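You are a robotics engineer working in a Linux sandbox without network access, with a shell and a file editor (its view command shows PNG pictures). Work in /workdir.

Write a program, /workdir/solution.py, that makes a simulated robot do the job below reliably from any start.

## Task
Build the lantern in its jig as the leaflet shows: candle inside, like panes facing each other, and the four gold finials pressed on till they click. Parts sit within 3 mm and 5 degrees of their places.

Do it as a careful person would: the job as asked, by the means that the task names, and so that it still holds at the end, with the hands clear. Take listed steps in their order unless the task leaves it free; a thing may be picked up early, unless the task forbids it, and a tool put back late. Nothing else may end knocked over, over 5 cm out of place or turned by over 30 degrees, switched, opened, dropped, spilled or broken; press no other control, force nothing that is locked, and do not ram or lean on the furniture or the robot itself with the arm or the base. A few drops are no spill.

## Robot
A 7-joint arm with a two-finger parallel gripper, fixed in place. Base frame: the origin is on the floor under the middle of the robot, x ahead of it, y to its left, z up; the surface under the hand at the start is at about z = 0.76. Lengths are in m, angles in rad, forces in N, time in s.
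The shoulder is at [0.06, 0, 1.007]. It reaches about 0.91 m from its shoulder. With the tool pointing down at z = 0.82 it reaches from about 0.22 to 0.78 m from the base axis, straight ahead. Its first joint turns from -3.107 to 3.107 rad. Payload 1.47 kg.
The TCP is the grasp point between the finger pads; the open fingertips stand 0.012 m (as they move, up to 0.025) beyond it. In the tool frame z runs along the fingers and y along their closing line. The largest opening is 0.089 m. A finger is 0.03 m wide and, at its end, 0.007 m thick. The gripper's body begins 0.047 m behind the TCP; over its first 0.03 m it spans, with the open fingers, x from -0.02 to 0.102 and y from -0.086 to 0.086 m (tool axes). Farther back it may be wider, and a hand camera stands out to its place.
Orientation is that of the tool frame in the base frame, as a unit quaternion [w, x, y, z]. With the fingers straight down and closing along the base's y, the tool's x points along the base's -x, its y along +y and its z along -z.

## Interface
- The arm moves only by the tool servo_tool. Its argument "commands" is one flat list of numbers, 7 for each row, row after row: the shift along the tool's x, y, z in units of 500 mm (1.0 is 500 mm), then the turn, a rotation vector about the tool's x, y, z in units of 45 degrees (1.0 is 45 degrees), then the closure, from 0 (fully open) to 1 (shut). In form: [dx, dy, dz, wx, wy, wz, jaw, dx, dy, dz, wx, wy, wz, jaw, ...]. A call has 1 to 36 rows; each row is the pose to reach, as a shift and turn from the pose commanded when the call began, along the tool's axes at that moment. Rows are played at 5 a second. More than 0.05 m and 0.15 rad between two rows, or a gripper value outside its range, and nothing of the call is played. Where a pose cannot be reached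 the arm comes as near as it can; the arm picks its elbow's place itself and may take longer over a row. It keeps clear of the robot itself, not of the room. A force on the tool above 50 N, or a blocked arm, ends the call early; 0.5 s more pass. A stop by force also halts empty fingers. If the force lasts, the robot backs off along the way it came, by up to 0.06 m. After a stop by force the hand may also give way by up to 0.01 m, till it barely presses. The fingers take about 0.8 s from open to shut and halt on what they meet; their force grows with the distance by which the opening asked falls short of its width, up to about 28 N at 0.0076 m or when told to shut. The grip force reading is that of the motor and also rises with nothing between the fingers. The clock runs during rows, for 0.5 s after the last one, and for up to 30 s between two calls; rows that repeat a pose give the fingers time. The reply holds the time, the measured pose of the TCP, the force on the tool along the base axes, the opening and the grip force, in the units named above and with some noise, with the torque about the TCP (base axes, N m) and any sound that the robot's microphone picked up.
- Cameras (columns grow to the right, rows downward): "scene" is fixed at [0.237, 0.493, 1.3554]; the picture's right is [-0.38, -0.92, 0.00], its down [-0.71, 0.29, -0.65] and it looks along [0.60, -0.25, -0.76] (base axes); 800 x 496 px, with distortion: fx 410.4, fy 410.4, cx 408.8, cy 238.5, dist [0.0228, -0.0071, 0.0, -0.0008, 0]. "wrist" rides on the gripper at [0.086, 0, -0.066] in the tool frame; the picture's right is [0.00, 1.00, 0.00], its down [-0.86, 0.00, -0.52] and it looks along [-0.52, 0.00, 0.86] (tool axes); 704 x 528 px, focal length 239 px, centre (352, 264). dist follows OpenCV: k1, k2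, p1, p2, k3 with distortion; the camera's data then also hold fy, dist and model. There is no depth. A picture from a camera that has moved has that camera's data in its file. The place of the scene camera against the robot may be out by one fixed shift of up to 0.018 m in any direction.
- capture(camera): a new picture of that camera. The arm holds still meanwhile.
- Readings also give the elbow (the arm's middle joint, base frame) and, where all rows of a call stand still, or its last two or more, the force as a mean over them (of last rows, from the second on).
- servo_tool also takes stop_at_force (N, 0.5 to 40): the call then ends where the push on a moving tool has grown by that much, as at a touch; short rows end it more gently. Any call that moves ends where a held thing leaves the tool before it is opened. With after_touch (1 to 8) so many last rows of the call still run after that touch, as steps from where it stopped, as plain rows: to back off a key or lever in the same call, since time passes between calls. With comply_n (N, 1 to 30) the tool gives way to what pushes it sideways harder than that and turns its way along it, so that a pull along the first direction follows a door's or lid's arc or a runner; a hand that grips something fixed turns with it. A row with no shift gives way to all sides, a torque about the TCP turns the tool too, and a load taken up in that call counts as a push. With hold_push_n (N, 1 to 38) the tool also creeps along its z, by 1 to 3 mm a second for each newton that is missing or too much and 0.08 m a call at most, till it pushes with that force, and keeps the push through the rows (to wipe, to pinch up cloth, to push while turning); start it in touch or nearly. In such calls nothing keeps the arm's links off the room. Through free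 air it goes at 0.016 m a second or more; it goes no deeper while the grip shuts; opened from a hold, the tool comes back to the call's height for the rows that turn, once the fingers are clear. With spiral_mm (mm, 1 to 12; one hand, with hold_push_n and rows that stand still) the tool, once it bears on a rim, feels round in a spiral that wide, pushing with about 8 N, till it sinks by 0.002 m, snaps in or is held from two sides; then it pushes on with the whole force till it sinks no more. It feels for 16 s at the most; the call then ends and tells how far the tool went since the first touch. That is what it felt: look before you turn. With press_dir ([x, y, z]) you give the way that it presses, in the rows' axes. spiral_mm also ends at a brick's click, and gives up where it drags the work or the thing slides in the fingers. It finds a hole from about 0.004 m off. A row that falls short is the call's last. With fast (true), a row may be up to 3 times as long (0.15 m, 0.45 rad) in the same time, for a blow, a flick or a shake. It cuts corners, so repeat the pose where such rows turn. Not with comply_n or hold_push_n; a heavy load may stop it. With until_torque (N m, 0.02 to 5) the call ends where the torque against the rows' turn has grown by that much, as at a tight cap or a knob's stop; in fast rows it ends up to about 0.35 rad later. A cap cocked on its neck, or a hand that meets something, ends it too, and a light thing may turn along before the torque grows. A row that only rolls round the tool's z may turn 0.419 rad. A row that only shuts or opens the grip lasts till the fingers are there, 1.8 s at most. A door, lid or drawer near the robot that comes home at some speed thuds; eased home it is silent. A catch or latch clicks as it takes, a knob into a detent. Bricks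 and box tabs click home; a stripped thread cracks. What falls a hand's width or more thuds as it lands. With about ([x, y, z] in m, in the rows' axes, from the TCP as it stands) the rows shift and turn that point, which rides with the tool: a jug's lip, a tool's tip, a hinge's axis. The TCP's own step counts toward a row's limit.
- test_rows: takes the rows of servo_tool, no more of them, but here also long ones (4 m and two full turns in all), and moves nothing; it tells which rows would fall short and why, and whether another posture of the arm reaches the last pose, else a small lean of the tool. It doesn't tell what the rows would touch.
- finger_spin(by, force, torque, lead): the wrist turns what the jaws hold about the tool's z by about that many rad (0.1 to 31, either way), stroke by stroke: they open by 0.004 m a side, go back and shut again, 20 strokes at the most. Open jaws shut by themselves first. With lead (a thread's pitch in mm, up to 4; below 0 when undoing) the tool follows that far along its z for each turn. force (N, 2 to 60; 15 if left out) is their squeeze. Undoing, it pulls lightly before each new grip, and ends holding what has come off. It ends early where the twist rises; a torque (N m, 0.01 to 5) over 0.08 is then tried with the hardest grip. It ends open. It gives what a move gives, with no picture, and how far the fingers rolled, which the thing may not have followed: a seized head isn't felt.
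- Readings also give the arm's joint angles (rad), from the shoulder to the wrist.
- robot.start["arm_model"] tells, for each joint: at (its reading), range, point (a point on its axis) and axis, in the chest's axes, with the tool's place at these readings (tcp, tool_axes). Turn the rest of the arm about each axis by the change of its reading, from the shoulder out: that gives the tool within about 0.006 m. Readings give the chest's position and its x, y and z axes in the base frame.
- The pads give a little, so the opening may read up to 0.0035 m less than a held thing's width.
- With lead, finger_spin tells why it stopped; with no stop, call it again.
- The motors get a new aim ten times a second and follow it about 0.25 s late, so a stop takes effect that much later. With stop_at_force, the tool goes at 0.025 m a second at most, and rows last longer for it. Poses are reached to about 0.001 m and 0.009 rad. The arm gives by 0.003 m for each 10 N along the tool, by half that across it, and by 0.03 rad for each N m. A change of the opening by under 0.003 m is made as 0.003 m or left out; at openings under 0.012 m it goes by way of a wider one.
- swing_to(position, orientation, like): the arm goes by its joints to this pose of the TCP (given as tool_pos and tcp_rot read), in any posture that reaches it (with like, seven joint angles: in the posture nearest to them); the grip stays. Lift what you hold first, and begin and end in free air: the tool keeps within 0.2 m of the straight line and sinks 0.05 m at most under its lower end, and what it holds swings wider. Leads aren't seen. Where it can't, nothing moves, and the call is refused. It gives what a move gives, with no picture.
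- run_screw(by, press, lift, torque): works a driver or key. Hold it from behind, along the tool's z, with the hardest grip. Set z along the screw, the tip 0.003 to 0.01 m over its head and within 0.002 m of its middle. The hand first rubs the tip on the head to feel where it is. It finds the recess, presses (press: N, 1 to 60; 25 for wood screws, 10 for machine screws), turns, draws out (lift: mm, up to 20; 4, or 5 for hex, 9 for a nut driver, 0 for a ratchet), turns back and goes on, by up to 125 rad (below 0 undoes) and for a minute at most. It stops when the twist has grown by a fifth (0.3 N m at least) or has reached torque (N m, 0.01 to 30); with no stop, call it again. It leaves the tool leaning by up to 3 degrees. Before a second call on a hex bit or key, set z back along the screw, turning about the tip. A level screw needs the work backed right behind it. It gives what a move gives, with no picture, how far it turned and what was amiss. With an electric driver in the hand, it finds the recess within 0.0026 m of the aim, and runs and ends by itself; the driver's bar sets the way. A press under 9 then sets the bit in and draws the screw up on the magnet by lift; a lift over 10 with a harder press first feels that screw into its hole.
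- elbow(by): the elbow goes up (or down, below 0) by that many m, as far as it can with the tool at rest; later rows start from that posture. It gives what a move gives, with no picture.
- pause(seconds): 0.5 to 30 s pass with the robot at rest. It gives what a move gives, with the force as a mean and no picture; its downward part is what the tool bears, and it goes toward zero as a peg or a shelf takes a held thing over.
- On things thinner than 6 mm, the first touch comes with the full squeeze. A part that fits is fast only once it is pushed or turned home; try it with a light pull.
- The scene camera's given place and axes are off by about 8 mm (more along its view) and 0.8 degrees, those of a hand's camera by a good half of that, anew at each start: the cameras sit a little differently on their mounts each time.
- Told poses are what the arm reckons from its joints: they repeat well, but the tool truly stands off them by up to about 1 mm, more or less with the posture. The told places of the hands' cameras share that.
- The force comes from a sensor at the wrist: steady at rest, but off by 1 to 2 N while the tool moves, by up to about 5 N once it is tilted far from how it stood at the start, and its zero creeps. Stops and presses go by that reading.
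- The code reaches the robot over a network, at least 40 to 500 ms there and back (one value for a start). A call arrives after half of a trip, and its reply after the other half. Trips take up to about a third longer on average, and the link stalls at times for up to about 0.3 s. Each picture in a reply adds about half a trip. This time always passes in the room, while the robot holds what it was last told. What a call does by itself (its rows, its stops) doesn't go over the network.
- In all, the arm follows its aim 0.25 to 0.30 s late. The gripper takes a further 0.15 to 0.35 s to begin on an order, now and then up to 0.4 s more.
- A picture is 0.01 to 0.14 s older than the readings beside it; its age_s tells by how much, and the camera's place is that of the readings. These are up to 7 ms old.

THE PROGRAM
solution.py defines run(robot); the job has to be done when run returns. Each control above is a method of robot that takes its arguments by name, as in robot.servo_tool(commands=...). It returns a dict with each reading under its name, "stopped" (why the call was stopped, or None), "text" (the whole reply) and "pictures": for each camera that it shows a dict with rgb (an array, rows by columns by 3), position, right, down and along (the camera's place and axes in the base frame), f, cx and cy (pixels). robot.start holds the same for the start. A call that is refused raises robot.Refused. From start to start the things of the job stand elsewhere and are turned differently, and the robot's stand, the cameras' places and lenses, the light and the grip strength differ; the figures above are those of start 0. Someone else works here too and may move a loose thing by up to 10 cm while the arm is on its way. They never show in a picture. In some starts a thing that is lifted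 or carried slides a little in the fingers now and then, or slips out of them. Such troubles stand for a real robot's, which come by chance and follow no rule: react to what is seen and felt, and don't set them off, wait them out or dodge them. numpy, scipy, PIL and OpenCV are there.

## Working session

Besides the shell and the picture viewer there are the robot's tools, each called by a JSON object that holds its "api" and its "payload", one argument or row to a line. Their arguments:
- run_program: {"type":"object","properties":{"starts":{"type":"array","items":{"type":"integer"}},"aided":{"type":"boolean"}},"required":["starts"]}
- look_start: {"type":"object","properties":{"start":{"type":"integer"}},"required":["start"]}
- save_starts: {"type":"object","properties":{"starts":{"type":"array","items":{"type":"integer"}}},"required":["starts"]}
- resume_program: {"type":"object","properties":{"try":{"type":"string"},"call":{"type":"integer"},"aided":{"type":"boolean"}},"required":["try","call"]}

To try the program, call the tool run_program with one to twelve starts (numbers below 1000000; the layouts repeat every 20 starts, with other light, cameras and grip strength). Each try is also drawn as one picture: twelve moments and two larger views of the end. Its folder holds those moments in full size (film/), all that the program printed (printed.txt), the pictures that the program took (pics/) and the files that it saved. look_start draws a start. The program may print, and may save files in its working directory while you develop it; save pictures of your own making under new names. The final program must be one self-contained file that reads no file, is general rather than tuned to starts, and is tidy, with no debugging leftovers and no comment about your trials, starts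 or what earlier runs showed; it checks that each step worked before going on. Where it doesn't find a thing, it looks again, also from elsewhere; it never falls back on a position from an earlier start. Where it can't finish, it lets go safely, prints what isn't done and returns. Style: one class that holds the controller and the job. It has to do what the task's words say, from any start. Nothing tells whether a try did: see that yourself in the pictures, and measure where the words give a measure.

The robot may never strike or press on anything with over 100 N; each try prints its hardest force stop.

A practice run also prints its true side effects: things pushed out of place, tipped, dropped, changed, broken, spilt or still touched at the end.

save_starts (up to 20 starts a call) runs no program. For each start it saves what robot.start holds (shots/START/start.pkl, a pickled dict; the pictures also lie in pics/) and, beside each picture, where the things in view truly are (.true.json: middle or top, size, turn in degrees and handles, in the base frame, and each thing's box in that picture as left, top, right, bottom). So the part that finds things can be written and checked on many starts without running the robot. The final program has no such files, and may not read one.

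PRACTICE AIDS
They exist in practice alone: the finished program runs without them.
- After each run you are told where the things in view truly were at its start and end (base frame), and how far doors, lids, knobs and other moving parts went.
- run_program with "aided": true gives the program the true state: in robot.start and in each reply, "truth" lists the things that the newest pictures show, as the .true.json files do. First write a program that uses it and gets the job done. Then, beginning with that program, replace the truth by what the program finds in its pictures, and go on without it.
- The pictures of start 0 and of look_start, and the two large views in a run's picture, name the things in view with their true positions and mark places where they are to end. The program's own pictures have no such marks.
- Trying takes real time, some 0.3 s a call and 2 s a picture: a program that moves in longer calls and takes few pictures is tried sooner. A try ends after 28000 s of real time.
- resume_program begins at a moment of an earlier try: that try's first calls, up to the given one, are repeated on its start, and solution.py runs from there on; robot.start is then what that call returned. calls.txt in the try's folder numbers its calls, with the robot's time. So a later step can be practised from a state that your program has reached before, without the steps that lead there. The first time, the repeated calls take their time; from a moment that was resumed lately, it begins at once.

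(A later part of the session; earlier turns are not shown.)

```bash
cd /workdir && sed -n 1,460p solution.py
```

```text
"""Builds the papered lantern: candle, posts, panes, top frame and finials, in the leaflet's order.

The hand camera is first calibrated on the lantern's foot. Every part is then found by its colour, measured by
fitting its outline, measured again in the fingers, lined up over its place and lowered by touch.
"""
from collections import Counter
from dataclasses import dataclass, replace
from functools import cached_property, lru_cache
from itertools import product
from types import SimpleNamespace

import cv2
import numpy as np
from scipy.ndimage import gaussian_filter1d
from scipy.optimize import least_squares
from scipy.spatial.transform import Rotation

MM = 0.001
DEG = np.pi / 180
QUARTER = np.pi / 2


# ---------------------------------------------------------------------------------------------- geometry

def pose(position=(0, 0, 0), turn=(0, 0, 0)):
    """A 4 x 4 pose from a position and a rotation vector."""
    matrix = np.eye(4)
    matrix[:3, :3] = Rotation.from_rotvec(turn).as_matrix()
    matrix[:3, 3] = position
    return matrix


def upright(position, yaw):
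    return pose(position, (0, 0, yaw))


def shifted(matrix, by):
    return pose(by) @ matrix


def raised(matrix, by):
    return shifted(matrix, (0, 0, by))


def at_height(matrix, z):
    return raised(matrix, z - matrix[2, 3])


def inverse(matrix):
    return np.linalg.inv(matrix)


def carry(matrix, points):
    return np.asarray(points) @ matrix[:3, :3].T + matrix[:3, 3]


def rotvec(matrix):
    return Rotation.from_matrix(matrix[:3, :3]).as_rotvec()


def heading(matrix):
    return np.arctan2(matrix[1, 0], matrix[0, 0])


def tilt(matrix):
    return np.arccos(np.clip(matrix[2, 2], -1, 1))


def askew(matrix):
    return tilt(matrix) > 1 * DEG


def apart(first, second):
    return np.linalg.norm(first[:3, 3] - second[:3, 3])


def unit(vectors):
    return vectors / np.maximum(np.linalg.norm(vectors, axis=-1, keepdims=True), 1e-12)


def grid(*axes):
    return np.stack(np.meshgrid(*axes, indexing="ij"), -1).reshape(-1, len(axes))


def box(x, y, z):
    """The corners of a box with these half widths in x and y and this span in z, all in mm."""
    return grid((-x, x), (-y, y), z) * MM


def box_round(points):
    return grid(*zip(points.min(0), points.max(0)))


def clearance(firsts, seconds):
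    """The least gap between any of the first boxes and any of the second, along the axis that parts them best."""
    first, second = np.broadcast_arrays(np.asarray(firsts)[:, None], np.asarray(seconds))
    edges = np.concatenate([corners[:, :, (4, 2, 1)] - corners[:, :, :1] for corners in (first, second)], 2)
    crossed = np.cross(edges[:, :, (0, 0, 0, 1, 1, 1, 2, 2, 2)], edges[:, :, (3, 4, 5) * 3])
    axes = unit(np.concatenate([edges, crossed], 2)).swapaxes(2, 3)
    between = (first - second).mean(2, keepdims=True)
    return (np.abs(between @ axes).sum(2) - np.abs(edges @ axes).sum(2) / 2).max(2).min()


def lathe(*profile):
    """Points on a round body given as (radius, height) pairs in mm."""
    angle = np.arange(32) * np.pi / 16
    return np.array([(r * np.cos(a), r * np.sin(a), z) for r, z in profile for a in angle]) * MM


def square_rim(centre, half, count, hole=False):
    """Points on a level square's edges with their normals, which point away from the material."""
    along = np.linspace(-1, 1, count + 2)[1:-1]
    side = np.array([(half, u * half, 0, 1, 0, 0) for u in along])
    turns = [pose(turn=(0, 0, k * QUARTER)) for k in range(4)]
    points = np.vstack([carry(turn, side[:, :3]) for turn in turns])
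    normals = np.vstack([carry(turn, side[:, 3:]) for turn in turns])
    return np.hstack([(points + centre) * MM, -normals if hole else normals])


def round_hole(centre, radius, count):
    normals = np.array([(np.cos(a), np.sin(a), 0) for a in np.arange(count) * 2 * np.pi / count])
    return np.hstack([(radius * normals + centre) * MM, -normals])


# ---------------------------------------------------------------------------------------------- the kit
# A part's origin is the middle of the face that it stands on; the foot's is the middle of its top. The fingers
# close along a part's y.

CORNERS = np.array([(48, 48, 0), (48, -48, 0), (-48, 48, 0), (-48, -48, 0)])
FOOT_RIM = np.vstack([square_rim((0, 0, 0), 65, 16)] + [square_rim(c, 5.5, 3, hole=True) for c in CORNERS])
FRAME_RIM = np.vstack([square_rim((0, 0, 8), 65, 16)] + [round_hole(c + (0, 0, 8), 5.7, 12) for c in CORNERS])
PANE_RIM = np.array([(x * MM, side * 1.5 * MM, 96 * MM, 0, side, 0) for x in range(-33, 34, 6) for side in (-1, 1)])
WAX = lathe((19, 0), (19, 45), (18, 46))
FLAME = lathe((1.5, 47), (2.9, 51.3), (3.2, 52.8), (2.7, 56), (0.6, 63.5))
SHAFT = box(8, 8, (0, 100))
PIN = lathe((5, 100), (5, 107), (3, 116), (1.6, 118))
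TENON = box(5, 5, (-13, 0))
SHEET = np.vstack([box(39, 1.5, (0,)), box(43, 1.5, (4, 96))])
HANDLE = box(45, 7, (8, 44))
CAP = lathe((8.2, 1.5), (9, 2.5), (9, 14.5), (8.3, 17.2), (6.4, 19.5), (3.4, 21), (0.5, 21.5))
BOARD_LEVEL, TABLE_LEVEL = -22 * MM, -62 * MM


@dataclass(eq=False)
class Shape:
    """One kind of part: how it looks and how it is handled."""
    name: str
    colour: str                 # the colour of its body
    solids: list                # convex pieces that together hold the part: the body, then what stands on it
    outlines: tuple = ()        # (colour, convex piece) pairs whose outline shows in pictures
    rim: np.ndarray = None      # the edges of a bright, level top
    probes: np.ndarray = None   # points that show the body's colour from every side
    turns: int = 4              # in how many turns about the upright it fits its place
    rest: float = 0.0           # the level at which it waits, from the foot's top
    holder: np.ndarray = None   # a box round what it waits in
    grip: float = 0.0           # the height of the TCP over its origin
    hold: tuple = ()            # the heights between which it can be held when it has fallen
    width: float = 0.0          # its width between the fingers
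    entry: float = 0.0          # how far above its place it begins to engage
    leeway: float = 0.0         # how high it may stand and still be in
    hover: float = 12 * MM      # the gap under it while it is lined up
    skirt: float = -1.0         # the height up to which shade or a holder spoils its outline

    @cached_property
    def boxes(self):
        return np.array([box_round(solid) for solid in self.solids])

    @cached_property
    def ways(self):
        """The turns in which it fits its place."""
        return [upright((0, 0, 0), 2 * np.pi * k / self.turns) for k in range(self.turns)]

    @property
    def middle(self):
        """The middle of its body."""
        return self.boxes[0].mean(0)

    @property
    def upended(self):
        """The turn that swaps its body's ends."""
        return pose(2 * self.middle, (np.pi, 0, 0))

    @property
    def hang(self):
        """How far it reaches below the TCP."""
        return self.grip - self.boxes[..., 2].min()


ROUND = 12
BENCH = Shape("board and table", "", [box(125, 400, (-62, -22)), box(1000, 1000, (-200, -62))])
CLUTTER = Shape("drying box, its handle and the cups", "", [grid((322, 600), (-480, -102), (-62, 200)) * MM,
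                                                            grid((280, 322), (-440, -340), (0, 140)) * MM,
                                                            grid((215, 300), (300, 470), (-62, 10)) * MM])
FOOT = Shape("foot", "white", [box(73, 73, (-22, -6)), box(65, 65, (-22, 0))], rim=FOOT_RIM)
CANDLE = Shape("candle", "cream", [WAX, FLAME], [("cream", WAX), ("gold", FLAME)],
               probes=grid((-11, 11), (-11, 11), (24, 44)) * MM, turns=ROUND, rest=BOARD_LEVEL, grip=36 * MM,
               hold=(2 * MM, 44 * MM), width=38 * MM, entry=6 * MM, leeway=3.5 * MM, skirt=5 * MM)
POST = Shape("post", "teal", [SHAFT, PIN, TENON], [("teal", SHAFT)],
             probes=grid((-4, 4), (-4, 4), (5, 35, 65, 90)) * MM, rest=-8 * MM, holder=box(18, 18, (-14, 0)),
             grip=86 * MM, hold=(2 * MM, 98 * MM), width=16 * MM, entry=13 * MM, leeway=6 * MM)
PINK, BLUE = (Shape(colour + " pane", colour, [SHEET], [(colour, SHEET)],
                    probes=grid((-39, -13, 13, 39), (0,), (32, 52, 72, 90)) * MM, turns=2, rest=BOARD_LEVEL,
                    holder=box(36, 10, (0, 24)), grip=80 * MM, hold=(5 * MM, 95 * MM), width=3 * MM, entry=100 * MM,
                    leeway=80 * MM, hover=35 * MM, skirt=40 * MM)
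              for colour in ("pink", "blue"))
PANES = PINK, BLUE
FRAME = Shape("top frame", "white", [box(65, 65, (0, 8)), HANDLE], rim=FRAME_RIM, turns=2, rest=-14 * MM,
              holder=box(36, 55, (-8, 0)), grip=39 * MM, hold=(28 * MM, 43 * MM), width=14 * MM, entry=18 * MM,
              leeway=4.5 * MM)
FINIAL = Shape("finial", "gold", [CAP], [("gold", CAP)], probes=grid((-4, 4), (-4, 4), (9, 16)) * MM, turns=ROUND,
               rest=-14 * MM, holder=box(5, 5, (-8, 10)), grip=30 * MM, hold=(3 * MM, 16 * MM), width=18 * MM,
               entry=10 * MM, leeway=5 * MM)

# The leaflet's steps: each part with its place on the foot, whose x points away from the robot.
STEPS = ([(CANDLE, upright((0, 0, -6 * MM), 0))]
         + [(POST, upright(corner * MM, 0)) for corner in CORNERS]
         + [(PINK, upright((48 * MM, 0, 0), QUARTER)), (BLUE, upright((0, 48 * MM, 0), 0)),
            (BLUE, upright((0, -48 * MM, 0), 0)), (PINK, upright((-48 * MM, 0, 0), QUARTER))]
         + [(FRAME, upright((0, 0, 100 * MM), QUARTER))]
         + [(FINIAL, upright((corner + (0, 0, 108)) * MM, 0)) for corner in CORNERS])

# Colours as spans of log(red / green), log(blue / green) and brightness, all against the foot's white.
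COLOURS = {
    "white": ((-0.08, 0.08), (-0.12, 0.1), (0.4, 1.6)),
    "teal": ((-3.0, -0.27), (-0.25, 0.3), (0.05, 0.8)),
    "gold": ((-0.05, 0.7), (-4.0, -0.58), (0.08, 1.5)),
    "cream": ((-0.06, 0.125), (-0.55, -0.1), (0.22, 1.5)),
    "pink": ((0.04, 0.8), (-0.035, 0.22), (0.15, 1.5)),
    "blue": ((-0.5, 0.0), (0.06, 0.7), (0.15, 1.5)),
}
BOARD_COLOUR = np.array((0.544, 0.445, 0.369))


# ---------------------------------------------------------------------------------------------- the robot

MOUNT = pose((0.0864, 0, -0.0657), (0, -31.12 * DEG, 0)) @ pose(turn=(0, 0, QUARTER))
FULL_OPENING = 0.0887
SHOULDER = np.array([0.06, 0, 1.007])
FULL_STRETCH = 0.63


def hand(position, yaw, lean=0.0):
    """A tool pose with the fingers down, the camera toward yaw and the fingers leant toward the camera's side."""
    return upright(position, yaw) @ pose(turn=(0, -lean, 0)) @ pose(turn=(np.pi, 0, 0))


def bearing(tool):
    """A tool pose's yaw, told by the fingers' closing line so that it holds at any lean."""
    return np.arctan2(tool[0, 1], -tool[1, 1])


def backed_off(tool, by):
    return tool @ pose((0, 0, -by))


def told_pose(reading):
    w, x, y, z = reading["tcp_rot"]
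    return pose(reading["tool_pos"], Rotation.from_quat((x, y, z, w)).as_rotvec())


def quaternion(tool):
    return np.roll(Rotation.from_matrix(tool[:3, :3]).as_quat(), 1).tolist()


def stretch(tool):
    """How far the wrist has to be from the shoulder for this tool pose."""
    offset = carry(tool, (0, 0, -0.247)) - SHOULDER
    along = offset @ tool[:3, 2]
    return np.hypot(np.linalg.norm(np.cross(offset, tool[:3, 2])) - 0.076, along)


def straight_path(start, goal, step):
    """Poses on the way to the goal; the turn about the upright never passes through the wrist's limit."""
    swing = bearing(goal) - bearing(start)
    lean = rotvec(inverse(start) @ upright((0, 0, 0), -swing) @ goal)
    shift = goal[:3, 3] - start[:3, 3]
    count = int(max(np.linalg.norm(shift) / step, (abs(swing) + np.linalg.norm(lean)) / 0.13)) + 1
    path = []
    for share in np.arange(1, count + 1) / count:
        path.append(upright((0, 0, 0), share * swing) @ start @ pose(turn=share * lean))
        path[-1][:3, 3] = start[:3, 3] + share * shift
    return path


@lru_cache
def hand_boxes(opening, shut):
    """Boxes round the fingers as they go from one opening to the other, then round the body and the wrist."""
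    inner, half, tip = shut / 2 / MM, opening / 2 / MM, finger_reach(shut) / MM
    fingers = [((-wide, wide), (side * inner, side * (half + thick)), span) for wide, thick, span in (
        (15, 8, (tip - 12, tip)), (15, 13, (tip - 36, tip - 12)), (17, 24, (tip - 52, tip - 36)),
        (17, 44, (-77, tip - 52))) for side in (-1, 1)]
    body = [((-20, 110), (-55, 55), (-77, -47)), ((-75, 110), (-55, 55), (-130, -77)),
            ((-50, 50), (-50, 50), (-280, -130))]
    return np.array([grid(*spans) for spans in fingers + body]) * MM


def finger_reach(opening):
    """How far the fingertips stand beyond the TCP."""
    return np.interp(opening, (0, 0.018, 0.044, 0.07, FULL_OPENING), (0.0255, 0.0253, 0.0232, 0.018, 0.012))


def finger_solids(opening):
    """Convex pieces round both fingers and their links, in the tool frame."""
    tip, half = finger_reach(opening), opening / 2
    rings = ((0.009, tip), (0.015, tip - 0.03), (0.022, tip - 0.048), (0.045, tip - 0.062), (0.045, -0.06))
    pieces = []
    for side in (-1, 1):
        levels = [grid((-0.017, 0.017), (side * half, side * (half + thick)), (z,)) for thick, z in rings]
        pieces += [np.vstack(pair) for pair in zip(levels, levels[1:])]
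    return pieces


# ---------------------------------------------------------------------------------------------- pictures

def make_picture(data, correction, opening, white):
    told = np.eye(4)
    told[:3, :3] = Rotation.from_matrix(np.column_stack([data["right"], data["down"], data["along"]])).as_matrix()
    told[:3, 3] = data["position"]
    return SimpleNamespace(
        rgb=cv2.GaussianBlur(data["rgb"].astype(np.float32), (0, 0), 0.6), told=told, camera=told @ correction,
        tool=told @ inverse(MOUNT), f=data["f"], centre=np.array([data["cx"], data["cy"]]) - 0.5,
        opening=opening, white=white, tints={})


def project(picture, points, camera=None):
    camera = picture.camera if camera is None else camera
    local = (points - camera[:3, 3]) @ camera[:3, :3]
    return picture.f * local[..., :2] / np.maximum(local[..., 2:], 0.01) + picture.centre


def read(image, pixels):
    """Bilinear values of an image at these pixels; beyond its border they are zero."""
    flat = pixels.reshape(-1, 2).astype(np.float32)
    rows = -(-len(flat) // 1024)
    values = cv2.remap(image, np.resize(flat, (rows, 1024, 2)), None, cv2.INTER_LINEAR)
    return values.reshape(rows * 1024, -1)[:len(flat)].reshape(pixels.shape[:-1] + image.shape[2:])


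def tint(picture, colour):
    """How well each pixel matches one of the kit's colours, from 0 to 1."""
    if colour not in picture.tints:
        rgb = (cv2.GaussianBlur(picture.rgb, (0, 0), 0.6) + 2) / picture.white
        measures = np.log(rgb[..., 0] / rgb[..., 1]), np.log(rgb[..., 2] / rgb[..., 1]), rgb.mean(2)
        match = 1.0
        for measure, (low, high) in zip(measures, COLOURS[colour]):
            match = match * np.clip(np.minimum(measure - low, high - measure) / 0.06 + 0.5, 0, 1)
        picture.tints[colour] = match.astype(np.float32)
    return picture.tints[colour]


def paint(mask, picture, solid, value):
    """Fills the pixels of the mask that a convex solid (base frame) covers in the picture."""
    corners = np.round(16 * np.clip(project(picture, solid), -2000, 2000)).astype(np.int32)
    cv2.fillConvexPoly(mask, cv2.convexHull(corners), value, shift=4)


def clear_view(picture, solids=(), margin=3):
    """A mask of the pixels that neither the gripper nor these convex solids (base frame) cover."""
    height, width = picture.rgb.shape[:2]
    mask = np.zeros((height, width), np.uint8)
    mask[3:int(0.9 * height), 3:width - 3] = 1
    for solid in [carry(picture.tool, piece) for piece in finger_solids(picture.opening)] + list(solids):
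        paint(mask, picture, solid, 0)
    return cv2.erode(mask, np.ones((2 * margin + 1,) * 2, np.uint8)).astype(np.float32)


def coverage(views, shape, poses):
    """For each pose, how much more of the shape's colour than of other colours its body would cover."""
    scores = np.zeros(len(poses))
    for picture, mask in views:
        evidence = (tint(picture, shape.colour) - 0.4) * mask
        for index, placed in enumerate(poses):
            body = np.zeros(mask.shape, np.uint8)
            for solid, value in zip(shape.solids, (1, 0)):
                paint(body, picture, carry(placed, solid), value)
            scores[index] += cv2.mean(evidence, body)[0] * cv2.countNonZero(body)
    return scores


def climb(views, shape, guess, strides, pivot=(0, 0, 0)):
    """The pose of best coverage near the guess; strides are the first steps along and about the shape's axes."""
    moves = np.array([sign * move for move in np.diag(strides) if move.any() for sign in (1, -1)])
    placed = guess
    for scale in (1, 0.5, 0.25):
        steps = [np.eye(4)] + [pose(pivot) @ pose(move[:3], move[3:]) @ inverse(pose(pivot)) for move in scale * moves]
        for _ in range(12):
            best = coverage(views, shape, [placed @ step for step in steps]).argmax()
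            placed = placed @ steps[best]
            if best == 0:
                break
    return placed


def outline(picture, placed, solid):
    """Points of a convex solid that lie on its outline in the picture, with the outline's outward normals."""
    pixels = project(picture, carry(placed, solid))
    order = cv2.convexHull(pixels.astype(np.float32), returnPoints=False).ravel()
    points, normals, run = [], [], 0.0
    for a, b in zip(order, np.roll(order, -1)):
        edge = pixels[b] - pixels[a]
        length = np.linalg.norm(edge)
        run += length
        if run < 2 or length < 0.3:
            continue
        run, count = 0.0, int(np.clip(length / 2, 1, 14))
        normal = np.array([edge[1], -edge[0]]) / length
        normal *= np.sign(normal @ (pixels[a] - pixels.mean(0)))
        points += [solid[a] + (solid[b] - solid[a]) * (k + 1) / (count + 1) for k in range(count)]
        normals += [normal] * count
    return np.reshape(points, (-1, 3)), np.reshape(normals, (-1, 2))


def rim_normals(picture, placed, rim):
    points, outward = rim[:, :3], rim[:, 3:]
    pixels = project(picture, carry(placed, points))
    along = project(picture, carry(placed, points + 0.1 * MM * np.cross(outward, (0, 0, 1)))) - pixels
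    across = project(picture, carry(placed, points + 0.1 * MM * outward)) - pixels
    normals = unit(along[:, ::-1] * (1, -1))
    return normals * np.sign((normals * across).sum(1, keepdims=True))


def find_edges(picture, pixels, normals, colour, reach):
    """Searches along each normal for where the colour (or, with none, the brightness) ends."""
    offsets = np.arange(-reach - 2, reach + 2.01, 0.25)
    line = pixels[:, None] + offsets[:, None] * normals[:, None]
    beside = (normals[:, ::-1] * (0.7, -0.7))[:, None]
    profile = sum(read(picture.rgb, line + k * beside) for k in (-1, 0, 1)) / 3
    slope = 4 * gaussian_filter1d(profile, 2.5, axis=1, order=1)
    if colour is None:
        steepness = score = -slope.mean(2)
        least = 6.0
    else:
        match = read(tint(picture, colour), line)
        steepness = np.sqrt((slope ** 2).mean(2))
        score = np.sqrt(steepness) * (np.roll(match, 7, 1) - np.roll(match, -7, 1))
        least = 0.55
    peaks = (steepness >= np.roll(steepness, 1, 1)) & (steepness > np.roll(steepness, -1, 1))
    score = score * peaks * (np.abs(offsets) <= reach)
    best = np.argmax(score / (1 + 0.5 * (offsets / reach) ** 2), 1).clip(1, len(offsets) - 2)
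    rows = np.arange(len(best))
    before, top, after = (steepness[rows, best + k] for k in (-1, 0, 1))
    offset = offsets[best] + 0.125 * np.clip((before - after) / np.minimum(before - 2 * top + after, -1e-6), -2, 2)
    return pixels + offset[:, None] * normals, score[rows, best] > least


def match_edges(picture, mask, shape, placed, reach):
    """Pairs a shape's visible edge points with edges in the picture; also tells how many were looked for."""
    groups = [(colour,) + outline(picture, placed, solid) for colour, solid in shape.outlines]
    if shape.rim is not None:
        groups.append((None, shape.rim[:, :3], rim_normals(picture, placed, shape.rim)))
    pairs, sought = [], 0
    for colour, points, normals in groups:
        pixels = project(picture, carry(placed, points))
        seen = (read(mask, pixels) > 0.5) & (points[:, 2] > shape.skirt)
        if seen.any():
            edges, found = find_edges(picture, pixels[seen], normals[seen], colour, reach)
            pairs.append(np.hstack([points[seen], edges, normals[seen]])[found])
            sought += seen.sum()
    return np.vstack(pairs) if pairs else np.zeros((0, 7)), sought
```

```bash
cd /workdir && sed -n 460,900p solution.py
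```

```text
def edge_errors(picture, pairs, placed, camera=None):
    return ((project(picture, carry(placed, pairs[:, :3]), camera) - pairs[:, 3:5]) * pairs[:, 5:]).sum(1)


def soften(errors, scale):
    """Turns errors into ones whose squares grow only slowly for outliers."""
    return np.sign(errors) * scale * np.sqrt(np.log1p((errors / scale) ** 2))


def fit_shape(views, shape, guess, spread, axes=None, reaches=(8, 4, 2)):
    """Fits a shape's pose to (picture, mask) views.

    spread gives the expected error of the guess: three shifts and three turns, along and about the axes (the
    guess's own, if none are given). The result also tells what share of the visible outline was matched.
    """
    axes = guess if axes is None else axes
    spread, local = np.asarray(spread, float), inverse(axes) @ guess
    free = np.flatnonzero(spread)

    def place(values):
        change = np.zeros(6)
        change[free] = values[:-1] * spread[free]
        return axes @ pose(change[:3], change[3:]) @ local

    def errors(values):
        placed = place(values)
        return np.concatenate([edge_errors(view[0], pairs, placed) + 0.3 * values[-1]
                               for view, (pairs, _) in zip(views, matches)])

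    values = np.zeros(len(free) + 1)
    for reach in reaches:
        matches = [match_edges(picture, mask, shape, place(values), reach) for picture, mask in views]
        values = least_squares(lambda v: np.r_[soften(errors(v), max(0.5, reach / 3)) / 0.5, v], values,
                               method="lm", max_nfev=100).x
    matched = int((np.abs(errors(values)) < 1).sum())
    sought = sum(count for _, count in matches)
    return SimpleNamespace(pose=place(values), matched=matched, share=matched / max(sought, 1))


def best_fit(fits):
    return max(fits, key=lambda fit: fit.matched)


def fit_camera(pictures, foot):
    """The hand camera's offset from its told place and the foot's pose, from many pictures of the foot."""
    spread = np.array([8 * MM] * 3 + [1 * DEG] * 3 + [20 * MM] * 3 + [5 * DEG, 0.4])

    def unpack(values):
        v = values * spread
        return pose(v[:3], v[3:6]), foot @ upright(v[6:9], v[9]), v[10]

    def errors(values):
        correction, placed, bias = unpack(values)
        return np.concatenate([edge_errors(picture, pairs, placed, picture.told @ correction) + bias
                               for picture, (pairs, _) in zip(pictures, matches)])

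    values = np.zeros(len(spread))
    masks = [clear_view(picture, margin=10) for picture in pictures]
    for reach in (36, 26, 18, 10, 6, 3, 2, 2):
        correction, placed, _ = unpack(values)
        for picture in pictures:
            picture.camera = picture.told @ correction
        matches = [match_edges(picture, mask, FOOT, placed, reach) for picture, mask in zip(pictures, masks)]
        values = least_squares(lambda v: np.r_[soften(errors(v), max(0.4, reach / 4)) / 0.4, v], values,
                               method="lm", max_nfev=200).x
    correction, placed, _ = unpack(values)
    share = (np.abs(errors(values)) < 1).sum() / max(sum(count for _, count in matches), 1)
    return correction, placed, share


def measure_white(pictures, foot):
    """The foot's colour; where the pictures are too bright to show it, it is reckoned from the board's."""
    def median(points):
        colours = [read(picture.rgb, project(picture, carry(foot, points))) for picture in pictures]
        return np.median(np.vstack(colours), 0)

    white = median(grid((-0.035, 0.035), np.linspace(-0.035, 0.035, 9), (0,)))
    board = median(grid(np.linspace(-0.08, 0.08, 17), (-0.095, 0.095), (BOARD_LEVEL,)))
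    return white if white.max() < 245 else board / BOARD_COLOUR


def find_plate(picture, z, bore):
    """The likeliest pose of a white plate with four corner holes and a middle hole of radius bore, and its score."""
    xs, ys = np.arange(0.1, 0.9, 2 * MM), np.arange(-0.7, 0.7, 2 * MM)
    plan = read(picture.rgb.mean(2), project(picture, grid(xs, ys, (z,)))).reshape(len(xs), len(ys))
    span = np.arange(-52, 53) * 2.0
    best = 0.0, np.eye(4)
    for yaw in np.arange(-45, 45, 3) * DEG:
        local = np.abs(carry(upright((0, 0, 0), -yaw), grid(span, span, (0,)))[:, :2]).reshape(len(span), -1, 2)
        white = (local.max(2) < 65) & (np.abs(local - 48).max(2) > 5.5) & (np.linalg.norm(local, axis=2) >= bore)
        weights = (local.max(2) < 72) / (local.max(2) < 72).sum()
        pattern = white - (weights * white).sum()
        pattern /= np.sqrt((weights * pattern ** 2).sum())
        variance = cv2.filter2D(plan ** 2, -1, weights) - cv2.filter2D(plan, -1, weights) ** 2
        scores = cv2.filter2D(plan, -1, weights * pattern) / np.sqrt(np.maximum(variance, 100))
        row, column = np.unravel_index(scores.argmax(), scores.shape)
        if scores[row, column] > best[0]:
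            best = scores[row, column], upright((xs[row], ys[column], z), yaw)
    return best


def along_handle(pictures, frame):
    """The frame's pose, turned so that its x runs along the handle, which shows white across the middle hole."""
    def contrast(placed):
        hole = carry(placed, lathe(*[(radius, 8) for radius in range(6, 30, 3)]))
        total = 0.0
        for picture in pictures:
            pixels = project(picture, hole)
            hidden = 1 - read(clear_view(picture, [carry(placed, HANDLE)], margin=0), pixels)
            total += np.cov(hidden, read(picture.rgb.mean(2), pixels))[0, 1]
        return total

    return max((frame, frame @ upright((0, 0, 0), QUARTER)), key=contrast)


def colour_peaks(views, shape, foot):
    """Poses on and round the board at which a waiting part of this shape would show its colour best."""
    places = grid(np.arange(-0.225, 0.226, 3 * MM), np.arange(-0.5, 0.501, 3 * MM), (shape.rest,))
    places = carry(foot, places[np.abs(places[:, :2]).max(1) > 0.075])
    matches = [tint(picture, shape.colour) * mask for picture, mask in views]
    matches = [match - cv2.blur(match, (121, 121)) for match in matches]
    peaks = []
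    for yaw in heading(foot) + np.array((0, QUARTER) if shape.turns == 2 else (0,)):
        probes = carry(upright((0, 0, 0), yaw), shape.probes)
        scores = [np.mean([read(match, project(picture, places + probe)) for probe in probes], 0)
                  for (picture, _), match in zip(views, matches)]
        scores = np.sort(scores, 0)[-3:].mean(0)
        for _ in range(8):
            best = scores.argmax()
            if scores[best] < 0.3:
                break
            peaks.append(upright(places[best], yaw))
            scores[np.linalg.norm(places - places[best], axis=1) < 0.03] = 0
    return peaks


def standing_spread(shape, shift):
    """The spread for fitting a part that stands upright at a known level."""
    return shift, shift, 0, 0, 0, 0 if shape.turns == ROUND else shift / 0.06


def fit_standing(views, shape, guess):
    """Fits the outline of a part that stands upright at the guess, or near it where its colour shows."""
    guesses = [guess] if shape is FRAME else [guess, climb(views, shape, guess, (8 * MM, 8 * MM, 0, 0, 0, 0))]
    return best_fit(fit_shape(views, shape, start, standing_spread(shape, 5 * MM)) for start in guesses)


def find_parts(views, shape, foot):
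    """Poses of the parts of this shape that stand waiting, the surest first."""
    pictures = [picture for picture, _ in views]
    if shape is FRAME:
        plates = [find_plate(picture, foot[2, 3] + shape.rest + 8 * MM, 31) for picture in pictures]
        guesses = [raised(plate, -8 * MM) for score, plate in plates if score > 0.5 and apart(plate, foot) > 0.1]
    else:
        guesses = colour_peaks(views, shape, foot)
    found = []
    for fit in sorted((fit_standing(views, shape, guess) for guess in guesses), key=lambda fit: -fit.share):
        if fit.share > 0.4 and all(apart(fit.pose, other) > 0.03 for other in found):
            found.append(along_handle(pictures, fit.pose) if shape is FRAME else fit.pose)
    return found


def colour_spots(views, shape, foot):
    """The places, on, over and round the board, at which the views agree best on this shape's colour."""
    places = carry(foot, grid(np.arange(-170, 280, 6), np.arange(-540, 541, 6), np.arange(-56, 130, 8)) * MM)
    shown = seen = 0
    for picture, mask in views:
        match, pixels = tint(picture, shape.colour) * mask, project(picture, places)
        shown += read(cv2.GaussianBlur(match, (0, 0), 2) - cv2.blur(match, (121, 121)), pixels)
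        seen += read(mask, pixels)
    scores, spots = shown / (seen + 1), []
    while len(spots) < 3 and scores.max() > 0.3:
        near = np.linalg.norm(places - places[scores.argmax()], axis=1) < 0.08
        spots.append(places[near & (scores > 0.85 * scores.max())].mean(0))
        scores[near] = 0
    return spots


def breed_pose(views, shape, spot, by_area):
    """A rough pose of a body near this spot, any way up: random poses are kept and varied by the colour they meet.

    With by_area, a pose counts the more the larger it shows, so that a flat body isn't taken to stand on edge.
    """
    random, count = np.random.default_rng(0), 2000
    corners = shape.solids[0] - shape.middle
    probes = np.vstack([scale * corners[::len(corners) // 24 + 1] for scale in (0.6, 0.9)])
    evidence = [cv2.GaussianBlur((tint(picture, shape.colour) - 0.4) * mask, (0, 0), 2) for picture, mask in views]
    turns, places = Rotation.random(count, random_state=0), spot + random.normal(0, 0.015, (count, 3))
    for noise in 0.85 ** np.arange(20):
        points, scores = places[:, None] + probes @ turns.as_matrix().transpose(0, 2, 1), 0
        for (picture, _), image in zip(views, evidence):
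            pixels = project(picture, points)
            extent = pixels - pixels.mean(1, keepdims=True)
            area = np.sqrt(np.abs(np.linalg.det(extent.transpose(0, 2, 1) @ extent)))
            scores += read(image, pixels).mean(1) * (area / area.mean() if by_area else 1)
        kept = np.resize(np.argsort(-scores)[:count // 10], count)
        turns = Rotation.from_rotvec(random.normal(0, 0.25 * noise, (count, 3))) * turns[kept]
        places = places[kept] + random.normal(0, 0.008 * noise, (count, 3))
    return pose(places[0], turns[0].as_rotvec()) @ pose(-shape.middle)


def fit_fallen(views, shape, spot):
    """Fits a part that has fallen near this spot, trying each turn in which its body looks much the same."""
    middle, size = shape.middle, np.ptp(shape.solids[0], axis=0)
    if shape is FRAME:      # it can only be taken with its handle up
        guesses = [upright(spot, yaw) for yaw in np.arange(0, 90, 15) * DEG]
    else:
        turns = {tuple(turn.apply((0, 0, 1)).round()): turn.as_rotvec() for turn in Rotation.create_group("O")
                 if np.allclose(np.abs(turn.apply(size)), size, rtol=0.25, atol=0)}
        roughs = [breed_pose(views, shape, spot, by_area) for by_area in (False, True)]
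        guesses = [rough @ pose(middle, turn) @ pose(-middle) for rough in roughs for turn in turns.values()]
    spread, whole = (3 * MM,) * 3 + (6 * DEG,) * 3, replace(shape, skirt=-1.0)
    guesses = [climb(views, shape, guess, spread, middle) for guess in guesses]
    return best_fit(fit_shape(views, whole, guess, spread, guess @ pose(middle)) for guess in guesses)


def sharpness(views, shape, placed):
    """How much the pictures change across the outlines of a shape's pieces."""
    total = 0.0
    for picture, _ in views:
        for solid in shape.solids:
            points, normals = outline(picture, placed, solid)
            pixels = project(picture, carry(placed, points))
            total += np.sqrt(np.abs(read(picture.rgb, pixels + normals) - read(picture.rgb, pixels - normals))).sum()
    return total


def settle_pose(views, shape, placed):
    """A fitted pose as it is best handled: its ends told apart, upright if it nearly is, a round part's y level."""
    if shape is FRAME:
        placed = along_handle([picture for picture, _ in views], placed)
    if shape is POST or shape in PANES:
        ways = placed, placed @ shape.upended
        placed = max(ways, key=lambda way: sharpness(views, shape, way) * (1 + 0.015 * way[2, 2]))
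    if tilt(placed) < (20 if shape.turns == ROUND else 2) * DEG:
        return upright(carry(placed, shape.middle) - shape.middle, heading(placed))
    if shape.turns == ROUND:
        return placed @ upright((0, 0, 0), np.arctan2(placed[2, 1], placed[2, 0]))
    return placed


# ---------------------------------------------------------------------------------------------- the job

PLAY = 20 * MM        # how much wider than a standing part the fingers open
LOOK = 65 * MM        # how far from its grip a part is looked at
PAD = 12 * MM         # the middle of the finger pads, beyond the TCP
EDGEWAYS = 86 * MM    # a pane's width between the fingers when it is held by its edges
END_TO_END = 21 * MM  # a finial's width between the fingers when it is held by its ends
SLIDES = np.arange(-10, 50) * MM
JIGGLE = np.array((1, 2, 1, 0, -1, -2, -1, 0)) * MM
NUDGES = np.array([(0, 0), (0, 1.2), (0, -1.2), (1.5, 0), (-1.5, 0), (0, 0), (0, 2.4), (0, -2.4),
                   (3, 0), (-3, 0), (4.5, 0), (-4.5, 0)]) * MM
ELBOW_UP = [0.0, -0.2, 0.0, 1.9, 0.0, 1.4, 0.0]
HOME = hand((0.46, 0, 1.13), 0, 15 * DEG)
FOOT_LOOKOUTS = ((0, 0, 0), (0, 0.25, 0), (0, -0.25, 0), (-0.12, 0, 0), (0.12, 0, 0))      # from home
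SURVEY_VIEWS = ((-0.16, 0.36), (-0.08, 0.24), (-0.12, 0.12), (-0.12, -0.12), (-0.08, -0.24), (-0.16, -0.36))
CALIBRATION_VIEWS = (   # place from the foot, yaw and roll
    ((0, 0, 0.13), 0, 0), ((-0.04, 0.06, 0.15), 0, 0.35), ((-0.04, -0.06, 0.15), 0, -0.35),
    ((0.02, 0.02, 0.13), -QUARTER, 0), ((0.03, 0.04, 0.13), -2.4, 0),
    ((-0.02, -0.02, 0.13), QUARTER, 0), ((0.03, -0.04, 0.13), 2.4, 0))


class Mishap(Exception):
    """Something went wrong with one part, which may be tried again."""


class GiveUp(Exception):
    """The job cannot go on."""


@dataclass(eq=False)
class Part:
    shape: Shape
    pose: np.ndarray

    @property
    def solids(self):
        return [carry(self.pose, solid) for solid in self.shape.solids]

    @property
    def boxes(self):
        return carry(self.pose, self.shape.boxes)


@dataclass(eq=False)
class Load:
    """A part as it is held, or is to be held, in the fingers."""
    shape: Shape
    gripped: np.ndarray     # its pose in the tool frame when it is taken
    width: float            # its width between the fingers
    opening: float          # how far the fingers open for it
    source: np.ndarray = None
    seat: np.ndarray = None
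    short: float = 0.0      # how far above its seat it is let go, because the fingers cannot follow
    slide: float = 0.0      # how far it has slid down in the fingers

    @property
    def pose(self):
        return self.gripped @ pose((0, 0, -self.slide))

    def tool_at(self, placed):
        """The tool pose that brings it to this pose."""
        return placed @ inverse(self.pose)


def standing_grips(shape):
    """Ways to hold a part that stands, each with its cost."""
    tools = {lean: backed_off(hand((0, 0, shape.grip - PAD), 0, lean), PAD) for lean in np.arange(0, 31, 10) * DEG}
    return [(2 * lean, Load(shape, inverse(tool), shape.width, shape.width + PLAY)) for lean, tool in tools.items()]


@lru_cache
def fallen_grips(shape):
    """Ways to hold a fallen part, each with its cost: at any lean and depth at which the pads cover enough of it."""
    lines = [(0, 0, shape.width)]
    if shape in PANES:
        lines += [(-33 * MM, 0, shape.width), (33 * MM, 0, shape.width), (0, QUARTER, EDGEWAYS)]
    heights = np.mean(shape.hold) + np.linspace(-0.5, 0.5, 7) * max(np.ptp(shape.hold), 27 * MM)
    choices = grid(np.arange(-180, 180, 15) * DEG, heights, np.arange(-7, 14, 4) * MM)
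    grips = []
    for (aside, yaw, width), (lean, height, depth) in product(lines, choices):
        tips = hand((aside, 0, height), yaw, lean) @ pose((0, 0, depth))
        across, _, along = carry(inverse(tips), grid((aside,), (0,), np.arange(*shape.hold, MM))).T
        covered = np.sum((np.abs(across) < 14 * MM) & (along < -0.5 * MM) & (along > -33 * MM))
        if covered > 5:
            grips.append((10 / covered + 0.3 * abs(lean) + 10 * abs(aside), tips, width))
    if shape is FINIAL:
        grips += [(1, pose(shape.middle, (QUARTER, 0, 0)) @ hand((aside * MM, 0, -6 * MM), 0), END_TO_END)
                  for aside in (-9, 0, 9)]
    return [(cost, Load(shape, inverse(backed_off(tips, finger_reach(width))), width,
                        min(width + PLAY / 2, FULL_OPENING))) for cost, tips, width in grips]


class LanternBuilder:
    """Drives the arm and builds the lantern."""

    def __init__(self, robot):
        self.robot = robot
        self.reading = robot.start
        self.tool = told_pose(robot.start)
        self.opening = FULL_OPENING
        self.correction = np.eye(4)
        self.white = None
        self.foot = upright((0.5, 0, 0.76 - TABLE_LEVEL), 0)
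        self.loose = []
        self.built = []
        self.holders = []       # boxes round the racks and pins on the board
        self.load = None
        self.failed = []        # tool poses from which a fallen part could not be taken
        self.clicks = 0
        self.steps_left = list(STEPS)

    # ------------------------------------------------------------------------------------------ moving

    def commands(self, rows):
        """These tool poses in servo_tool's terms; each turn follows on from the last, even beyond half a circle."""
        numbers, turn = [], np.zeros(3)
        for step in inverse(self.tool) @ rows:
            ways = rotvec(step) - np.outer((0, 2 * np.pi), unit(rotvec(step)))
            turn = ways[np.linalg.norm(ways - turn, axis=1).argmin()]
            numbers += np.r_[step[:3, 3] / 0.5, turn / (45 * DEG), 1 - self.opening / FULL_OPENING].tolist()
        return numbers

    def play(self, path, touch=None):
        """Runs the tool through these poses. Tells whether it met the force `touch` on the way."""
        options = {"stop_at_force": touch} if touch else {}
        while path:
            count = 36 if abs(bearing(path[-1]) - bearing(self.tool)) < 2 else 20
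            rows, path = path[:count], path[count:]
            self.reading = self.robot.servo_tool(commands=self.commands(rows), **options)
            self.clicks += any(sound in str(self.reading.get("heard")) for sound in ("snap", "click"))
            self.tool, reached, stop = rows[-1], told_pose(self.reading), self.reading["stopped"]
            if stop and "as was asked" in stop:
                self.tool = at_height(min(rows, key=lambda row: apart(row, reached)), reached[2, 3])
                return True
            if stop or apart(self.tool, reached) > 0.025:
                self.tool = reached
                raise Mishap(stop or "the arm fell short")
        return False

    def move(self, goal, step=0.04, settle=0):
        self.play(straight_path(self.tool, goal, step) + [goal] * settle)

    def lower(self, by, touch, step=1 * MM):
        """Goes straight down. Tells whether it touched something."""
        return self.play(straight_path(self.tool, raised(self.tool, -by), step), touch)

    def feel_way(self, goal):
        """Goes slowly to the goal and stops if the hand meets something before it."""
        if self.play(straight_path(self.tool, goal, 4 * MM), touch=6) and apart(self.tool, goal) > 2.5 * MM:
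            raise Mishap("the hand met something on its way")

    def set_opening(self, opening):
        self.opening = min(opening, FULL_OPENING)
        self.play([self.tool] * 5)

    def safe_level(self, hanging):
        """The height of the TCP at which what hangs this far below it passes over everything."""
        tops = [solid[:, 2].max() for part in self.loose + self.built for solid in part.solids]
        return max(tops + [self.foot[2, 3] + 0.118]) + max(hanging, 0.04) + 0.015

    def overhead(self, tool, goal):
        """The pose over this one from which it is safe to go to the goal, with room to spare where the arm has it."""
        points = hand_boxes(self.opening, self.opening)
        if self.load:
            points = np.vstack([points, Part(self.load.shape, self.load.pose).boxes])
        level = self.safe_level(max(np.max(points @ -end[2, :3]) for end in (tool, goal)))
        poses = [at_height(tool, max(tool[2, 3], level + room)) for room in (0.03, 0.015, 0)]
        return next((above for above in poses if stretch(above) < FULL_STRETCH), poses[-1])

    def cross(self, goal):
        """Goes up and across, to the safe pose over the goal."""
        for above in (self.overhead(self.tool, goal), self.overhead(goal, self.tool)):
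            if apart(above, self.tool) > 3 * MM or np.linalg.norm(rotvec(inverse(above) @ self.tool)) > DEG:
                self.move(above)

    def travel(self, goal):
        """Goes up, across and down to the goal."""
        self.cross(goal)
        self.move(goal, settle=2)

    def swing_home(self):
        """Swings the arm to its home pose high over the board, with the elbow up."""
        self.reading = self.robot.swing_to(position=HOME[:3, 3].tolist(), orientation=quaternion(HOME), like=ELBOW_UP)
        self.tool = told_pose(self.reading)

    def untwist(self):
        """Brings the arm back to its usual posture if the elbow has wandered off or the wrist has flipped."""
        angles = self.reading["joint angles"]
        if abs(angles[2]) > 1.1 or angles[5] < 0:
            self.travel(HOME)
            self.swing_home()

    # ------------------------------------------------------------------------------------------ looking

    def look(self):
        data = self.robot.capture(camera="wrist")["pictures"]["wrist"]
        picture = make_picture(data, self.correction, self.reading["grip_width"], self.white)
        self.tool = picture.tool
```

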